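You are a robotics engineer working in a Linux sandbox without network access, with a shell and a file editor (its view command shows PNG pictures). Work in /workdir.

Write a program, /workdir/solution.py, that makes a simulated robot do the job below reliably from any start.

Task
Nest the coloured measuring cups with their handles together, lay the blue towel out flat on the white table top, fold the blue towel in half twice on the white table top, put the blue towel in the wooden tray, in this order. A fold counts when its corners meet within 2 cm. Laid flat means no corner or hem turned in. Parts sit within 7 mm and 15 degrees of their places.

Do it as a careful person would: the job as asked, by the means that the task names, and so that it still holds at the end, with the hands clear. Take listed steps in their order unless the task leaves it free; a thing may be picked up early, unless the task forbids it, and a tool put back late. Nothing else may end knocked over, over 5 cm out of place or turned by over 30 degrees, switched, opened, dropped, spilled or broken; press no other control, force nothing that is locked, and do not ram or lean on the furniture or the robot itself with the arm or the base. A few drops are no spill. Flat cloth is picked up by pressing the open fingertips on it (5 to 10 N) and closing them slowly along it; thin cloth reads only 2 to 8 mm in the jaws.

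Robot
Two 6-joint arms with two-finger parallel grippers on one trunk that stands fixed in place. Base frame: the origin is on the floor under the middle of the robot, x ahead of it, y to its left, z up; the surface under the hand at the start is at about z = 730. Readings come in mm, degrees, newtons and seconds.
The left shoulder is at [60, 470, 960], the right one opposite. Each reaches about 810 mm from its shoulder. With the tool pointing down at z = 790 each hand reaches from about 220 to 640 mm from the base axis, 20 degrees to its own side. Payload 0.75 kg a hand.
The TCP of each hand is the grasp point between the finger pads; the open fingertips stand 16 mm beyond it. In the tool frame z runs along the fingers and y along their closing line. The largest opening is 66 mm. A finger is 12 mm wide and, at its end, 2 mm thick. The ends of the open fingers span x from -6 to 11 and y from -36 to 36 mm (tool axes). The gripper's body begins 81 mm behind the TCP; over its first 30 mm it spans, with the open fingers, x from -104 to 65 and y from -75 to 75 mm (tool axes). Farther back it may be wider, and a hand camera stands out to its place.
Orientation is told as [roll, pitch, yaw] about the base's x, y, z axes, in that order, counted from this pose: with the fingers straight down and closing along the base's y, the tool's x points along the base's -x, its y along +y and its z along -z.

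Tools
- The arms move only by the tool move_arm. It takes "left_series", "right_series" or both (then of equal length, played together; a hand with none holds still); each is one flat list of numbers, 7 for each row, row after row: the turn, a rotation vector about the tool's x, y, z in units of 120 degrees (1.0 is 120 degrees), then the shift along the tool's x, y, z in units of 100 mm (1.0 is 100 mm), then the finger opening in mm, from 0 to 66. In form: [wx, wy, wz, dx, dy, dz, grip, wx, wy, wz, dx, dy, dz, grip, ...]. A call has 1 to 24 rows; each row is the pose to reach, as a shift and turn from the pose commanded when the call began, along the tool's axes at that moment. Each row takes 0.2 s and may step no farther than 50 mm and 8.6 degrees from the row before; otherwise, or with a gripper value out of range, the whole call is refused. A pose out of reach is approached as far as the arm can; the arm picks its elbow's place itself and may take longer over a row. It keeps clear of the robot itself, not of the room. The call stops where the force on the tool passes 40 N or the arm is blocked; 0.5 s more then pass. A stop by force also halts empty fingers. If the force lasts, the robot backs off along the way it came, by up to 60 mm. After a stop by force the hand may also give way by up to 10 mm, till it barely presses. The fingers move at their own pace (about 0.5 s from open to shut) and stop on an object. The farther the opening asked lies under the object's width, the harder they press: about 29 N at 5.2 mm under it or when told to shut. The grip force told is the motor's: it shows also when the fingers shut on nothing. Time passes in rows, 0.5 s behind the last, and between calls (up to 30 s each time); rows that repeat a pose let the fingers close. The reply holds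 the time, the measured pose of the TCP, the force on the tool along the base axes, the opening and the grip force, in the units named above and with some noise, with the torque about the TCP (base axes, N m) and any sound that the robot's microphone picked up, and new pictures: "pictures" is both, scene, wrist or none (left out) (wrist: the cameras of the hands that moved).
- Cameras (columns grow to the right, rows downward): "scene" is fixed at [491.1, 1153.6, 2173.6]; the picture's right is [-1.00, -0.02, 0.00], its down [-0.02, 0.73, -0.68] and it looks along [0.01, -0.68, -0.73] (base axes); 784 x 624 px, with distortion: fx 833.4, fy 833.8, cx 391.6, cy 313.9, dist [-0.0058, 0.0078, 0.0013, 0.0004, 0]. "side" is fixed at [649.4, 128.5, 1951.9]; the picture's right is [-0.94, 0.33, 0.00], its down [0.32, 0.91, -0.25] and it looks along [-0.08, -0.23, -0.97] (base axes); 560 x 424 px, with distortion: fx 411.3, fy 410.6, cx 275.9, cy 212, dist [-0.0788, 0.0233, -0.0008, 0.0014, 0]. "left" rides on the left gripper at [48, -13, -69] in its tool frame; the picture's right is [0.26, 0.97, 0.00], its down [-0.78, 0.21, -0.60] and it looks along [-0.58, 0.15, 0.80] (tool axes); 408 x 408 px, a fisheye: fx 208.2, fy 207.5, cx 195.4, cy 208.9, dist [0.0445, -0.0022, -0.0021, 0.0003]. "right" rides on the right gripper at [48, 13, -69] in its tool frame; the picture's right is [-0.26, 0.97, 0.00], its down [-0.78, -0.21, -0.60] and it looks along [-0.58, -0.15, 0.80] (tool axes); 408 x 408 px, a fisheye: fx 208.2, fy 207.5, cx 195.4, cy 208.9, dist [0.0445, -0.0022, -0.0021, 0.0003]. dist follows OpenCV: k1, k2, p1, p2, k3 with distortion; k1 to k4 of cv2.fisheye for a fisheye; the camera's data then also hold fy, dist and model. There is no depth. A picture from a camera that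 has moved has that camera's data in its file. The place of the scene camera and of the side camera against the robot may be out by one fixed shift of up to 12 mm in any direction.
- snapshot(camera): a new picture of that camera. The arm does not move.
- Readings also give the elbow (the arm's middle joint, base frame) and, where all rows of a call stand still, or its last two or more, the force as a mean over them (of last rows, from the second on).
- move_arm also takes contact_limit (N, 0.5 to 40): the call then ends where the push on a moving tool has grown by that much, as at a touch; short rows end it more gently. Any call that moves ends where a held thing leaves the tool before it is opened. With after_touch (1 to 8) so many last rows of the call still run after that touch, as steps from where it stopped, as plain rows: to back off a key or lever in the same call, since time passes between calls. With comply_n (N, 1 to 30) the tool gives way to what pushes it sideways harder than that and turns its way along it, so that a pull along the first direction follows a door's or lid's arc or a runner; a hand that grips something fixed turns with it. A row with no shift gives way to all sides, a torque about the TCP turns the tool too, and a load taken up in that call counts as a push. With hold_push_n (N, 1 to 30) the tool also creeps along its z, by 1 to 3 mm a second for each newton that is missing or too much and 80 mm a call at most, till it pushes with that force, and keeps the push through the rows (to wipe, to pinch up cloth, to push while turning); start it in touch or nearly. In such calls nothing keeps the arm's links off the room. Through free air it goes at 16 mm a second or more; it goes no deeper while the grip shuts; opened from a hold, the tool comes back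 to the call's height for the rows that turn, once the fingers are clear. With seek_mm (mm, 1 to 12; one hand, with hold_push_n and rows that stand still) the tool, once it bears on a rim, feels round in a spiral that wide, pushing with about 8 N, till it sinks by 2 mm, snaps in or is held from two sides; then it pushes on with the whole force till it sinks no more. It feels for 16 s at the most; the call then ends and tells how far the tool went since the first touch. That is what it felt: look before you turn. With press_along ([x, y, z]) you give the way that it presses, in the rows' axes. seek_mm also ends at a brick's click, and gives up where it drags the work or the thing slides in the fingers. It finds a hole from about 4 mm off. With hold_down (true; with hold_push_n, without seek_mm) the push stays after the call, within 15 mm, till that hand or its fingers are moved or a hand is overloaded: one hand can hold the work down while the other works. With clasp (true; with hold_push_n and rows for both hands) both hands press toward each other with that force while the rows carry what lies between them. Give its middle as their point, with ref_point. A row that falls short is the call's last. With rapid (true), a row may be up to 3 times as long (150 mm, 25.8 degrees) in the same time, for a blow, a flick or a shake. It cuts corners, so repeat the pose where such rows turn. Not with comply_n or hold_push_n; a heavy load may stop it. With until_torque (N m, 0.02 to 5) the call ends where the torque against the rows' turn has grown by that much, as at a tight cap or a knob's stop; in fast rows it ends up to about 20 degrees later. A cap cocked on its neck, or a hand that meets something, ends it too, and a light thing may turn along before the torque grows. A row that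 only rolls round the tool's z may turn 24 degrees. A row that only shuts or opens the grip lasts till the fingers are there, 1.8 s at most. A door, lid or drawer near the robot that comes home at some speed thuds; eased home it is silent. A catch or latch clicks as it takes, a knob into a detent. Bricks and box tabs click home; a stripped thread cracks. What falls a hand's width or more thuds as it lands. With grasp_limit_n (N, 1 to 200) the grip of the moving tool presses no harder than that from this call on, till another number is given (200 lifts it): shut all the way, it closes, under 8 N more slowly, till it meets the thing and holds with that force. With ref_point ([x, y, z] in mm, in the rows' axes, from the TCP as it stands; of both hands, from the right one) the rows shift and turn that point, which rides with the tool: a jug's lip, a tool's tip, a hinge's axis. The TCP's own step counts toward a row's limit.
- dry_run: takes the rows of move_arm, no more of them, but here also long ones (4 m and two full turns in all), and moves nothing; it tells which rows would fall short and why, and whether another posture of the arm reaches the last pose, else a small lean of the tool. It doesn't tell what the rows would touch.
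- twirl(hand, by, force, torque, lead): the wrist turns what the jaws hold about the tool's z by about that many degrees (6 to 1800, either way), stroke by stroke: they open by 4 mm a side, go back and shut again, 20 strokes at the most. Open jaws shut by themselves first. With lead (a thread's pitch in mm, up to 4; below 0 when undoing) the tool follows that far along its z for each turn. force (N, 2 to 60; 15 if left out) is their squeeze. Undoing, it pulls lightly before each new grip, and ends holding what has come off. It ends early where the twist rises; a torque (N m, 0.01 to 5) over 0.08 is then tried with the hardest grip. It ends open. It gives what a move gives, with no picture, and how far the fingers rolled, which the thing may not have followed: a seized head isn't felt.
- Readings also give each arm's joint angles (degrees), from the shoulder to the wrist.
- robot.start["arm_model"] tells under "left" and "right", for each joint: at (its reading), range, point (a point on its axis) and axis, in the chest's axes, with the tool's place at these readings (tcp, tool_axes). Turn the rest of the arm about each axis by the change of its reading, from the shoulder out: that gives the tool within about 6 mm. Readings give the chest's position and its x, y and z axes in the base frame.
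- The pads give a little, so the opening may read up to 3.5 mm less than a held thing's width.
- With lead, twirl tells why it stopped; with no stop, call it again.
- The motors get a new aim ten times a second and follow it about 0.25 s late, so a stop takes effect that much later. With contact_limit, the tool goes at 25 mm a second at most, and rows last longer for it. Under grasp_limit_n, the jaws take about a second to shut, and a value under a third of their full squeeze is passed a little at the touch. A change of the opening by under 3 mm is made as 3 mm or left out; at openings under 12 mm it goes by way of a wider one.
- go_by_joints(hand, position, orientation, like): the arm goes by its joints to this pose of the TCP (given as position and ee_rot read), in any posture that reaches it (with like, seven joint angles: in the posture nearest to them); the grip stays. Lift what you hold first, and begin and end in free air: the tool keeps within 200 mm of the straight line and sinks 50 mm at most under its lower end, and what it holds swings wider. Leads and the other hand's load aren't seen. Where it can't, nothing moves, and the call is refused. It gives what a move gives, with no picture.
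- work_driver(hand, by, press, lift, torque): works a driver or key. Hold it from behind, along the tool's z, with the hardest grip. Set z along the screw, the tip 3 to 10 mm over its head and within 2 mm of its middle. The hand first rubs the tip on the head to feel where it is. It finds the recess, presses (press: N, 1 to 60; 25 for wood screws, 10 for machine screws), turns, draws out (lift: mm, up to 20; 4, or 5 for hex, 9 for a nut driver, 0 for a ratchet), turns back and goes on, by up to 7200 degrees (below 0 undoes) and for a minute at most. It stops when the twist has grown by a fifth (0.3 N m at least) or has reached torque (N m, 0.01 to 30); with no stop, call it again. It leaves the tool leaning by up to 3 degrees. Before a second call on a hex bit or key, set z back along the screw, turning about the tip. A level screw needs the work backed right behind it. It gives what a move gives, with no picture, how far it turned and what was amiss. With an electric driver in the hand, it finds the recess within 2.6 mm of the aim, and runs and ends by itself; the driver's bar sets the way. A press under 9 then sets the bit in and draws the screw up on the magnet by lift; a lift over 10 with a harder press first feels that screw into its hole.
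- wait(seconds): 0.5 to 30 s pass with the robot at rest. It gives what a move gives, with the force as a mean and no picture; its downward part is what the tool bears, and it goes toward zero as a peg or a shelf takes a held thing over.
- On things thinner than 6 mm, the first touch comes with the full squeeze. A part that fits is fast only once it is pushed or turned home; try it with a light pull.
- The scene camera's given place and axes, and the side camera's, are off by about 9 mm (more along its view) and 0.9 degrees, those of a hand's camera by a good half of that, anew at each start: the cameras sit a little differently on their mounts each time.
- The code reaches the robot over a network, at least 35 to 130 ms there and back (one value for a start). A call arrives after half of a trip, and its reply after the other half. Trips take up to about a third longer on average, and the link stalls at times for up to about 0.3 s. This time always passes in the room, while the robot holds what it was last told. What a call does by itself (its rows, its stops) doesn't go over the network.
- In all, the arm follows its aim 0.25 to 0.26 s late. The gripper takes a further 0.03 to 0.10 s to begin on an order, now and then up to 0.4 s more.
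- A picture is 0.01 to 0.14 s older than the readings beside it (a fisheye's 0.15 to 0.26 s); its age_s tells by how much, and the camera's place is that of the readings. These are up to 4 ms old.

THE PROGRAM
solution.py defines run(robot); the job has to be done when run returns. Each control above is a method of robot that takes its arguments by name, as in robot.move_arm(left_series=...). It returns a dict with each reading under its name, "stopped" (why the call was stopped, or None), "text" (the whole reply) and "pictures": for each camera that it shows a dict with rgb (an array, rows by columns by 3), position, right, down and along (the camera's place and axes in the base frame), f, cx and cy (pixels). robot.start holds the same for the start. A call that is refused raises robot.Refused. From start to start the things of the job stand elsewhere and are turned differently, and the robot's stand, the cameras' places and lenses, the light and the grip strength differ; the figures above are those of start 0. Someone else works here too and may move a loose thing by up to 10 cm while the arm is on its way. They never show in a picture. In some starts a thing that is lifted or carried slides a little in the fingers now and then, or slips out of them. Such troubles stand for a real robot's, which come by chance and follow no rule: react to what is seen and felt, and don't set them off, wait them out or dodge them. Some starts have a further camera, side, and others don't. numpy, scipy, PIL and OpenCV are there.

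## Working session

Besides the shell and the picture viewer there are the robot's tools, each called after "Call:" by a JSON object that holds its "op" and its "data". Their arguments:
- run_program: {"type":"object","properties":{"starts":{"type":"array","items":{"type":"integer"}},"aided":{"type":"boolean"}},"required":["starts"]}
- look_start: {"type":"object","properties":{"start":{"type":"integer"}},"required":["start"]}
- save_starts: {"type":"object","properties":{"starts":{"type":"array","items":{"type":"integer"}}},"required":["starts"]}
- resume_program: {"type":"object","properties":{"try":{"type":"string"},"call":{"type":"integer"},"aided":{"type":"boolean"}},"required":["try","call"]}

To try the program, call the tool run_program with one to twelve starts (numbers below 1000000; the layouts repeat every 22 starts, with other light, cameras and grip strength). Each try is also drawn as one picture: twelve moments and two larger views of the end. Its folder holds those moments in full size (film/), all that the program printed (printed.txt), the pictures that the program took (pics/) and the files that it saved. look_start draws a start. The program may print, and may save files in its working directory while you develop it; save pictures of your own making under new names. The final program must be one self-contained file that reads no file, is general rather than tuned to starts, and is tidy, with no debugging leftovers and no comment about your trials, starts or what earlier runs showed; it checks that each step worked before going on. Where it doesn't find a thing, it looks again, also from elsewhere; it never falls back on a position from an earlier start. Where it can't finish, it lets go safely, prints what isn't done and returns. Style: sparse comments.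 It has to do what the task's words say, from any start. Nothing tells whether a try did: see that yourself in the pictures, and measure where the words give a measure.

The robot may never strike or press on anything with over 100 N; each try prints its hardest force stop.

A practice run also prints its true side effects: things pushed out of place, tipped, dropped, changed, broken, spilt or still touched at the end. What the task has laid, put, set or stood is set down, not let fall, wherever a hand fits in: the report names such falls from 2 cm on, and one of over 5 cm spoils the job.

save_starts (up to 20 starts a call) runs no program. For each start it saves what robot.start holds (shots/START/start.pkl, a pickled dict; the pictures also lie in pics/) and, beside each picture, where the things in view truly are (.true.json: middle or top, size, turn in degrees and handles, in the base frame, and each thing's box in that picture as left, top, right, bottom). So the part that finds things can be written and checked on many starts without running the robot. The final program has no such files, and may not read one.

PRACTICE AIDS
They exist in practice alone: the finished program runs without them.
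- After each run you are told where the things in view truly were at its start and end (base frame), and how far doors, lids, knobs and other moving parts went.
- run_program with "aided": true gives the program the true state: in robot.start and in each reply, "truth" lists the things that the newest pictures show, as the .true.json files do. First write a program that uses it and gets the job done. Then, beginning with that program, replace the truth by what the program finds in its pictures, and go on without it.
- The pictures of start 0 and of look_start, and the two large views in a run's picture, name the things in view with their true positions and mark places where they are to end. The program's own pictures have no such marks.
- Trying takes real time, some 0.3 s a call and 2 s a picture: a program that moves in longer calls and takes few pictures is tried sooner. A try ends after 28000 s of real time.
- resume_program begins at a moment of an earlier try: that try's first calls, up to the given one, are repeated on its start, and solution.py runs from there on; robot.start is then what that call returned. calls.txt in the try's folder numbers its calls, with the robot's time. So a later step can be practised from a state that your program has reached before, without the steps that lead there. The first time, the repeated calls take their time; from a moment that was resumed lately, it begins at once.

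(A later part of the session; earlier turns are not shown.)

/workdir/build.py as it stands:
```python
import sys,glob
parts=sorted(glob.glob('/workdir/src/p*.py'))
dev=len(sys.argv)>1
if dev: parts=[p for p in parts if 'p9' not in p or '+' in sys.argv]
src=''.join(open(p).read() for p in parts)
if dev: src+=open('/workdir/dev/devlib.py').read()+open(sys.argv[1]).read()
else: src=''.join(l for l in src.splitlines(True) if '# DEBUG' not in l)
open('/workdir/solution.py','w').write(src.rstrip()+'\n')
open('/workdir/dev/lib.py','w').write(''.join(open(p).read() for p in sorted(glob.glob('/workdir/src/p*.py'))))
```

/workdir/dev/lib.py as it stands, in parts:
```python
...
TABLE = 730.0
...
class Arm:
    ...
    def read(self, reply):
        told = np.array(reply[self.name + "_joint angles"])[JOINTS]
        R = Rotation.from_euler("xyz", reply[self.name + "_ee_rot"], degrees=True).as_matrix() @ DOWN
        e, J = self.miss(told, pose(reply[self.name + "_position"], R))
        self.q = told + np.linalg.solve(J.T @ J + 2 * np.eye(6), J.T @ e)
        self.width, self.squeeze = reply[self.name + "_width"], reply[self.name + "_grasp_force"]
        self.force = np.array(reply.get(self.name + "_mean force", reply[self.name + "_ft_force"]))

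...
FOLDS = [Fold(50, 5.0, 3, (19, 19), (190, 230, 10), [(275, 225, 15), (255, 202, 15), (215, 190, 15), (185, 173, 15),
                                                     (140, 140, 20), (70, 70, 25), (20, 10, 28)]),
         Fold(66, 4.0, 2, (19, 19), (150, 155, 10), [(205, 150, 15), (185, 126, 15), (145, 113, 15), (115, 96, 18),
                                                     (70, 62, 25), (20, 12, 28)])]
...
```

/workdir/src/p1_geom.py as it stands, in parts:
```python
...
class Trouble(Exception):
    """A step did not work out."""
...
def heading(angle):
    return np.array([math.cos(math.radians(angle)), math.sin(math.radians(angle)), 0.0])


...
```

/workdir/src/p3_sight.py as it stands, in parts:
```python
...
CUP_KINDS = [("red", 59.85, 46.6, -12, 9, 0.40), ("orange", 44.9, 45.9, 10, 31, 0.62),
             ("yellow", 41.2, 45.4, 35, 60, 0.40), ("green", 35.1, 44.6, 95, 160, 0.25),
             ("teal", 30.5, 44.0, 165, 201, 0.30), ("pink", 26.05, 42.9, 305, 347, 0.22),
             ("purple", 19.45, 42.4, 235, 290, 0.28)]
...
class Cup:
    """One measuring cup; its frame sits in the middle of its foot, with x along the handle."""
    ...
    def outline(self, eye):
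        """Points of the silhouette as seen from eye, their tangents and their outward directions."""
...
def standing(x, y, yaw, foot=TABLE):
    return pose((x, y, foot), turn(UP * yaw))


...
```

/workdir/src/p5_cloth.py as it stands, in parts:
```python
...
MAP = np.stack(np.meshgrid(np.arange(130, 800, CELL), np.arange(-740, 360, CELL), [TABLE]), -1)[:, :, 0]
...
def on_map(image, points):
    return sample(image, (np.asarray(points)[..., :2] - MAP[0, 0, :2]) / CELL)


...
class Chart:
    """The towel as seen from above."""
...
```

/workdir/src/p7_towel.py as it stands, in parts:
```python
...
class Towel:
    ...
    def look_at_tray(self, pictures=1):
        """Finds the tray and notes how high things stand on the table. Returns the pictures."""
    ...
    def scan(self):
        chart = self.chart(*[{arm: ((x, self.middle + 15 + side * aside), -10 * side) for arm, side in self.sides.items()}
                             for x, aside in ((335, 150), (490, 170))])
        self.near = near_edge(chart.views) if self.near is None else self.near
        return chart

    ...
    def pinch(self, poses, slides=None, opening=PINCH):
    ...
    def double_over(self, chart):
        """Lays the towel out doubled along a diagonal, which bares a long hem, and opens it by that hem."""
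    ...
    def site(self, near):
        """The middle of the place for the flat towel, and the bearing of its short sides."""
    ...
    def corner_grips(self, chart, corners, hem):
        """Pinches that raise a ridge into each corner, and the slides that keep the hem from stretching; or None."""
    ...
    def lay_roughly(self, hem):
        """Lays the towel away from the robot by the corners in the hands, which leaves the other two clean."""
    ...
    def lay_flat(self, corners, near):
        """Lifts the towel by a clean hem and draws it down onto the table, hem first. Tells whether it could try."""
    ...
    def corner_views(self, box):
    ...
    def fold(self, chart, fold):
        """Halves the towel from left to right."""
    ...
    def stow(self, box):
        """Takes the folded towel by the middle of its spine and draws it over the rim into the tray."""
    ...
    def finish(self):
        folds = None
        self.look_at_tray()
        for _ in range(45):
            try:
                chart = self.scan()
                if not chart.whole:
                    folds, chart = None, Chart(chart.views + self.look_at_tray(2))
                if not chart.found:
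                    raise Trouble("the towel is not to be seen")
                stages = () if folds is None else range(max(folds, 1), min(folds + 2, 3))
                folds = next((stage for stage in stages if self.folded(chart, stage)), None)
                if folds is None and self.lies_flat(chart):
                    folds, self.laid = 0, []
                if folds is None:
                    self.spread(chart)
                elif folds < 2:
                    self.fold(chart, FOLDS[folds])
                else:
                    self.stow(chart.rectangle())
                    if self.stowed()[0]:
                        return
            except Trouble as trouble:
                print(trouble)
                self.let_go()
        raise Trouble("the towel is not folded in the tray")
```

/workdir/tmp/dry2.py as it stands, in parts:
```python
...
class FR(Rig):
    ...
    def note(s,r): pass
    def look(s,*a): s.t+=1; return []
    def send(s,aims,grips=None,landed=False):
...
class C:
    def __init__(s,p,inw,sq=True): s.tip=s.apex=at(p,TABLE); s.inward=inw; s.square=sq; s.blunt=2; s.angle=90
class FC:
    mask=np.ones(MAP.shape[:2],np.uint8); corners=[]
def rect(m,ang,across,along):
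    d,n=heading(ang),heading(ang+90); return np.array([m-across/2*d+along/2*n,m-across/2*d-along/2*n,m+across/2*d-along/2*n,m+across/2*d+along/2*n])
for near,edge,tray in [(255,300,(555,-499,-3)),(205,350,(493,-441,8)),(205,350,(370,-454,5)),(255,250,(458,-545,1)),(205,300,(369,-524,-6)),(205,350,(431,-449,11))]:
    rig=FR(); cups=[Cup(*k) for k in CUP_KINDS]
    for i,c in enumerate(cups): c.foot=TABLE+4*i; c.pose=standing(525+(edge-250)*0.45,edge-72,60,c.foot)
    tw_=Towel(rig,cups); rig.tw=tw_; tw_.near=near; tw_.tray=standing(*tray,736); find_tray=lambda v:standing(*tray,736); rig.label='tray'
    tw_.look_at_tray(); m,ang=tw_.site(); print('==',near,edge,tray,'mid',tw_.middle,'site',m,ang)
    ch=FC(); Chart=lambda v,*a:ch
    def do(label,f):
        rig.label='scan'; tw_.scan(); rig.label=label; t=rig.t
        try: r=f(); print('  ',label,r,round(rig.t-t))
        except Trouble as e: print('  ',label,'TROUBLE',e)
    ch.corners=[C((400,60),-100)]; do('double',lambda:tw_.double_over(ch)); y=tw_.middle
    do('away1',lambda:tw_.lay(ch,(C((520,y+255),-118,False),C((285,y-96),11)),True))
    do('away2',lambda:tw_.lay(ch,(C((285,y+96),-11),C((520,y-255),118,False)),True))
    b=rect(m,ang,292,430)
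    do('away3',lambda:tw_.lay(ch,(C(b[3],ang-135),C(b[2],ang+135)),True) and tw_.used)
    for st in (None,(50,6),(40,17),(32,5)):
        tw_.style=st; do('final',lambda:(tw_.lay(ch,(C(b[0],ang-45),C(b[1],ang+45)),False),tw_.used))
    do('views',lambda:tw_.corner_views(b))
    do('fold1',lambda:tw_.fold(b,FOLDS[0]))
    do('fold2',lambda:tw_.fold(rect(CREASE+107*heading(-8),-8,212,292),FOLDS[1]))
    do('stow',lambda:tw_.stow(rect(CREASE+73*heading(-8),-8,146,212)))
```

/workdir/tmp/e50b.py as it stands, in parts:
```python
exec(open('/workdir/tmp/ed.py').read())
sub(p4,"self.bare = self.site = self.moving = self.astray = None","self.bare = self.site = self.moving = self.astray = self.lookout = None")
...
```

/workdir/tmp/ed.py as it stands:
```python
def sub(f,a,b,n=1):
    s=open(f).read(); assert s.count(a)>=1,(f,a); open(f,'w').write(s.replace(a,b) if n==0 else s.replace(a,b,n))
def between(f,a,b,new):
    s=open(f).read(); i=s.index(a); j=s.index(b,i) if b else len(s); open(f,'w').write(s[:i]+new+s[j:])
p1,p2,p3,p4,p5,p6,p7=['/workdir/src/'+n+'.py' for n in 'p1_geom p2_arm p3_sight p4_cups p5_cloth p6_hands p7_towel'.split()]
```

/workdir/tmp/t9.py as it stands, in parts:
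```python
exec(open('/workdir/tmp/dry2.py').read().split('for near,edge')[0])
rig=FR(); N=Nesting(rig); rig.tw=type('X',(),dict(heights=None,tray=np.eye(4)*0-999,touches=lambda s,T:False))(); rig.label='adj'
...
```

```bash
cd /workdir && python3 - <<'EOF'
exec(open('/workdir/tmp/ed.py').read())
sub(p7,'''                if not chart.whole:
                    folds, chart = None, Chart(chart.views + self.look_at_tray(2))
                if not chart.found:
                    raise Trouble("the towel is not to be seen")
                stages = () if folds is None else''','''                if not chart.whole:
                    chart = Chart(chart.views + self.look_at_tray(2))
                if not chart.found:
                    raise Trouble("the towel is not to be seen")
                stages = () if folds is None or on_map(self.heights, chart.outline[None]).any() else''')
s=open('/workdir/tmp/dry2.py').read(); s=s[:s.index('class FC:')]
s=s.replace("def look(s,*a): s.t+=1; return []","def look(s,*a): s.t+=1; return [None]")
s+='''
class FC:
    mask=np.ones(MAP.shape[:2],np.uint8); corners=[]; views=[]; shade=None
    def hem(s,a,b): return 0.9
    def rectangle(s): return s.box
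note=probe=lambda *a,**k:None
QUIET=False; _p=say
def print(*a,**k): (a and str(a[0]).startswith('     !')) and _p(*a)
mosaic=lambda *a:(None,None); dark_stripe=lambda *a:6.5
def rect(m,ang,across,along):
    d,n=heading(ang),heading(ang+90); return np.array([m-across/2*d+along/2*n,m-across/2*d-along/2*n,m+across/2*d-along/2*n,m+across/2*d+along/2*n])
exec(open('/workdir/dev/styles.py').read())
cases=[(255,(550,240),(555,-499,-3)),(205,(530,270),(493,-441,8)),(205,(400,280),(370,-454,5)),(255,(520,180),(458,-545,1)),(205,(290,230),(369,-524,-6)),(155,(500,230),(431,-489,11))]
for near,nest,tray in cases:
    rig=FR(); cups=[Cup(*k) for k in CUP_KINDS]
    for i,c in enumerate(cups): c.foot=TABLE+4*i; c.pose=standing(*nest,30,c.foot)
    tw_=Towel(rig,cups); rig.tw=tw_; tw_.near=near; tw_.tray=standing(*tray,736); find_tray=lambda v:standing(*tray,736); rig.label='tray'
    tw_.look_at_tray(); S={n:tw_.site(n) for n in (True,False)}; _p('==',near,nest,tray,'mid',tw_.middle,'site',S[True],S[False]); out=[]
    ch=FC(); Chart=lambda v,*a:ch
    def do(label,f):
        rig.label='scan'; tw_.scan(); rig.label=label; t=rig.t
        try: r=f(); out.append(f"{label}:{round(rig.t-t)}"+('' if r in (None,True) else 'NO'))
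        except Trouble as e: _p('  ',label,'TROUBLE',e)
    y=tw_.middle
    for L in (290,490):
        hanging_length=lambda *a:L
        ch.corners=[C((350,20),-90),C((310,y-100),10)]; do(f'double{L}',lambda:tw_.double_over(ch))
    def rough(a,b):
        g=tw_.corner_grips(ch,dict(zip(rig.arms,(a,b))),b.tip-a.tip); tw_.pinch(*g); tw_.lay_roughly(b.tip-a.tip)
    do('rough1',lambda:rough(C((520,y+245),-118,False),C((285,y-106),11)))
    do('rough2',lambda:rough(C((285,y+86),-11),C((520,y-255),118,False)))
    for k,st in STYLES.items():
        tw_.style=st; m,ang=S[False]; b=rect(m,ang,285,423)
        do('near'+k,lambda:tw_.lay_flat((C(b[0],ang-45),C(b[1],ang+45)),True))
        m,ang=S[True]; b=rect(m,ang,285,423)
        do('far'+k,lambda:tw_.lay_flat((C(b[3],ang-135),C(b[2],ang+135)),False))
    do('views',lambda:bool(tw_.corner_views(b)))
    for n in S: ch.box=rect(*S[n],285,423); do('fold1',lambda:tw_.fold(ch,FOLDS[0]))
    ch.box=rect(FOLDS[0].place+107*heading(-8),-8,209,290); do('fold2',lambda:tw_.fold(ch,FOLDS[1]))
    do('stow',lambda:tw_.stow(rect(FOLDS[1].place+73*heading(75),-15,214,146)))
    _p('  ',*out)
'''
open('/workdir/tmp/dry2.py','w').write(s)
open('/workdir/dev/styles.py','w').write("STYLES=dict(A=(55,-12,False,0,'air'),B=(55,-12,False,0,'tug'),C=(55,-7,True,0,'air'),D=(55,-7,True,0,'tug'),E=(50,10,True,0,'rub'),F=(50,6,False,30,'rub'))\n")
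EOF
python3 build.py dev/e1.py && time python3 tmp/dry2.py 2>&1 | cut -c1-220 | head -70
```

```text
== 255 (550, 240) (555, -499, -3) mid -98.0 site (array([440., -80., 730.]), -4) (array([460., -85., 730.]), -4)
     ! double290 right tip [ 356.   59. 1274.] wrist [ 250. -126. 1303.] q [59.  7. 73.  3. 17. -2.] step 90 touch False
     ! double290 right tip [ 347. -226.  799.] wrist [ 342. -295. 1002.] q [ 30.  16. 124.  35.  32. -88.] step 15 touch False
     ! double490 right tip [ 356.   57. 1285.] wrist [ 250. -130. 1293.] q [59.  6. 76.  6.  8. -6.] step 31 touch False
     ! double490 right tip [ 347. -407.  866.] wrist [ 340. -489. 1064.] q [  -6.   -1.  132. -146.  -53.   63.] step 6 touch False
     ! double490 right tip [ 335. -315. 1005.] wrist [ 313. -362. 1213.] q [  21.  -15.  115. -165.  -70.  106.] step 6 touch False
     ! double490 right tip [ 327. -324. 1057.] wrist [ 277. -386. 1256.] q [  19.  -24.  115. -164.  -71.  104.] step 2 touch False
     ! double490 right tip [ 327. -333. 1057.] wrist [ 276. -393. 1256.] q [  17.  -25.  115. -164.  -71.  102.] step 2 touch False
     ! double490 right tip [ 327. -339. 1056.] wrist [ 276. -399. 1256.] q [  16.  -25.  115. -164.  -72.  101.] step 1 touch False
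     ! double490 right tip [ 303. -338. 1049.] wrist [ 257. -397. 1250.] q [  18.  -28.  119. -164.  -72.  103.] step 4 touch False
     ! double490 right tip [ 235. -337. 1011.] wrist [ 210. -390. 1218.] q [  25.  -37.  130. -165.  -74.  111.] step 4 touch False
     ! double490 right tip [ 535. -337.  761.] wrist [ 530. -373.  973.] q [  10.   40.   86. -163.  -51.   90.] step 0 touch False
     ! double490 right tip [ 539. -336.  805.] wrist [ 528. -373. 1016.] q [  10.   35.   86. -164.  -55.   92.] step 5 touch False
     ! double490 right tip [ 542. -305.  887.] wrist [ 515. -364. 1092.] q [  12.   27.   85. -159.  -59.   91.] step 7 touch False
     ! nearA left tip [ 706.  106. 1042.] wrist [ 529.  203. 1114.] q [ 29.  40.  56.   2.  11. -61.] step 9 touch False
     ! nearB left tip [ 706.  106. 1042.] wrist [ 529.  203. 1114.] q [ 29.  40.  56.   2.  11. -61.] step 9 touch False
     ! nearC left tip [ 693.   88. 1026.] wrist [ 521.  189. 1104.] q [  31.   41.   58.    2.   11. -104.] step 7 touch False
     ! nearD left tip [ 693.   88. 1026.] wrist [ 521.  189. 1104.] q [  31.   41.   58.    2.   11. -104.] step 6 touch False
     ! farE left tip [582.  79. 743.] wrist [508. 137. 936.] q [ 36.  58.  58.   3.  37. 139.] step 3 touch True
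     ! farE left tip [580.  81. 738.] wrist [508. 137. 931.] q [ 36.  58.  58.   3.  37. 139.] step 1 touch True
     ! nearF left tip [ 704.  107. 1001.] wrist [ 532.  201. 1088.] q [ 29.  42.  58.   2.  11. -61.] step 7 touch False
     ! fold1 left tip [318. -80. 772.] wrist [205. -65. 953.] q [ 74.  55.  60. -34.  55.  93.] step 14 touch False
     ! fold1 left tip [338. -85. 773.] wrist [212. -69. 946.] q [ 73.  57.  57. -39.  55.  95.] step 14 touch False
     ! stow right tip [ 560. -543.  749.] wrist [ 558. -615.  951.] q [-18.  50.  73.  25.  63. -31.] step 1 touch True
     ! stow right tip [ 560. -543.  746.] wrist [ 558. -615.  948.] q [-18.  50.  73.  25.  63. -31.] step 3 touch True
   double290:41 double490:111 rough1:32 rough2:32 nearA:33 farA:0NO nearB:36 farB:0NO nearC:34 farC:0NO nearD:37 farD:0NO nearE:34 farE:34 nearF:33 farF:0NO views:10 fold1:30 fold1:30 fold2:27 stow:36
== 205 (530, 270) (493, -441, 8) mid -55.0 site (array([450., -70., 730.]), 0) (array([450., -70., 730.]), 0)
     ! double290 right tip [ 356.   59. 1274.] wrist [ 250. -126. 1303.] q [59.  7. 73.  3. 17. -2.] step 90 touch False
     ! double290 right tip [ 347. -226.  799.] wrist [ 342. -295. 1002.] q [ 30.  16. 124.  35.  32. -88.] step 15 touch False
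     ! double490 right tip [ 356.   57. 1285.] wrist [ 250. -130. 1293.] q [59.  6. 76.  6.  8. -6.] step 31 touch False
     ! double490 right tip [ 347. -404.  865.] wrist [ 340. -487. 1063.] q [  -5.   -0.  132. -146.  -53.   63.] step 6 touch False
     ! double490 right tip [ 336. -271. 1006.] wrist [ 314. -322. 1214.] q [  28.  -12.  112. -166.  -68.  113.] step 6 touch False
     ! double490 right tip [ 327. -281. 1058.] wrist [ 280. -349. 1256.] q [  27.  -21.  112. -165.  -69.  111.] step 2 touch False
     ! double490 right tip [ 327. -290. 1058.] wrist [ 279. -357. 1256.] q [  25.  -21.  112. -164.  -69.  110.] step 2 touch False
     ! double490 right tip [ 327. -296. 1057.] wrist [ 279. -362. 1256.] q [  24.  -22.  113. -164.  -69.  109.] step 1 touch False
     ! double490 right tip [ 301. -296. 1050.] wrist [ 258. -360. 1250.] q [  27.  -25.  117. -165.  -70.  112.] step 4 touch False
     ! double490 right tip [ 225. -294. 1012.] wrist [ 203. -351. 1217.] q [  37.  -33.  128. -167.  -71.  123.] step 3 touch False
     ! double490 right tip [ 525. -293.  761.] wrist [ 520. -330.  973.] q [  16.   40.   86. -163.  -50.   96.] step 0 touch False
     ! double490 right tip [ 529. -292.  805.] wrist [ 518. -330. 1016.] q [  16.   35.   86. -164.  -54.   97.] step 5 touch False
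     ! double490 right tip [ 529. -262.  887.] wrist [ 506. -322. 1091.] q [  17.   27.   84. -159.  -59.   97.] step 6 touch False
     ! farE right tip [ 580. -265.  733.] wrist [ 581. -263.  948.] q [ 20.  58.  56.   4.  65. -27.] step 1 touch True
     ! fold1 left tip [327. -79. 773.] wrist [202. -71. 946.] q [ 75.  57.  58. -39.  58.  99.] step 15 touch False
     ! fold1 left tip [327. -79. 773.] wrist [202. -71. 946.] q [ 75.  57.  58. -39.  58.  99.] step 15 touch False
     ! stow right tip [ 507. -484.  749.] wrist [ 515. -555.  951.] q [-12.  41.  91.  27.  55. -37.] step 1 touch True
     ! stow right tip [ 507. -484.  745.] wrist [ 515. -555.  947.] q [-12.  41.  91.  27.  55. -37.] step 3 touch True
   double290:41 double490:111 rough1:32 rough2:32 nearA:33 farA:0NO nearB:36 farB:0NO nearC:34 farC:0NO nearD:37 farD:0NO nearE:34 farE:35 nearF:33 farF:0NO views:10 fold1:30 fold1:30 fold2:27 stow:35
== 205 (400, 280) (370, -454, 5) mid -55.0 site (array([430., -75., 730.]), -4) (array([450., -80., 730.]), -4)
     ! double290 right tip [ 356.   59. 1274.] wrist [ 250. -126. 1303.] q [59.  7. 73.  3. 17. -2.] step 90 touch False
     ! double290 right tip [ 347. -226.  799.] wrist [ 342. -295. 1002.] q [ 30.  16. 124.  35.  32. -88.] step 15 touch False
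     ! double490 right tip [ 356.   57. 1285.] wrist [ 250. -130. 1293.] q [59.  6. 76.  6.  8. -6.] step 31 touch False
     ! double490 right tip [ 347. -404.  865.] wrist [ 340. -487. 1063.] q [  -5.   -0.  132. -146.  -53.   63.] step 6 touch False
     ! double490 right tip [ 336. -271. 1006.] wrist [ 314. -322. 1214.] q [  28.  -12.  112. -166.  -68.  113.] step 6 touch False
     ! double490 right tip [ 327. -281. 1058.] wrist [ 280. -349. 1256.] q [  27.  -21.  112. -165.  -69.  111.] step 2 touch False
     ! double490 right tip [ 327. -290. 1058.] wrist [ 279. -357. 1256.] q [  25.  -21.  112. -164.  -69.  110.] step 2 touch False
     ! double490 right tip [ 327. -296. 1057.] wrist [ 279. -362. 1256.] q [  24.  -22.  113. -164.  -69.  109.] step 1 touch False
     ! double490 right tip [ 301. -296. 1050.] wrist [ 258. -360. 1250.] q [  27.  -25.  117. -165.  -70.  112.] step 4 touch False
     ! double490 right tip [ 225. -294. 1012.] wrist [ 203. -351. 1217.] q [  37.  -33.  128. -167.  -71.  123.] step 3 touch False
     ! double490 right tip [ 525. -293.  761.] wrist [ 520. -330.  973.] q [  16.   40.   86. -163.  -50.   96.] step 0 touch False
     ! double490 right tip [ 529. -292.  805.] wrist [ 518. -330. 1016.] q [  16.   35.   86. -164.  -54.   97.] step 5 touch False
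     ! double490 right tip [ 529. -262.  887.] wrist [ 506. -322. 1091.] q [  17.   27.   84. -159.  -59.   97.] step 6 touch False
   farB TROUBLE the left hand cannot reach [598. 112. 747.]
     ! nearC left tip [ 694.   92. 1052.] wrist [ 519.  193. 1124.] q [  30.   39.   57.    2.   12. -105.] step 9 touch False
     ! nearD left tip [ 694.   92. 1052.] wrist [ 519.  193. 1124.] q [  30.   39.   57.    2.   12. -105.] step 9 touch False
     ! farF right tip [ 533. -286.  756.] wrist [ 423. -278.  940.] q [ 27.  35. 106. -50.  18. -13.] step 24 touch False
     ! fold1 left tip [308. -75. 771.] wrist [221. -61. 967.] q [ 72.  54.  60. -24.  56.  85.] step 14 touch False
     ! fold1 left tip [328. -80. 772.] wrist [208. -64. 950.] q [ 74.  56.  60. -37.  54.  94.] step 14 touch False
     ! stow right tip [ 382. -498.  750.] wrist [ 383. -570.  952.] q [-19.  26. 123.  33.  41. -47.] step 1 touch True
     ! stow right tip [ 382. -498.  743.] wrist [ 383. -570.  946.] q [-19.  27. 123.  33.  40. -48.] step 5 touch True
   double290:41 double490:111 rough1:32 rough2:32 nearA:33 farA:33 nearB:36 nearC:34 farC:32 nearD:37 farD:35 nearE:34 farE:32 nearF:33 farF:33 views:10 fold1:30 fold1:30 fold2:27 stow:35
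== 255 (520, 180) (458, -545, 1) mid -130.0 site (array([ 440., -100.,  730.]), -4) (array([ 460., -105.,  730.]), -4)
real	0m56.890s
user	0m55.291s
sys	0m0.838s
```

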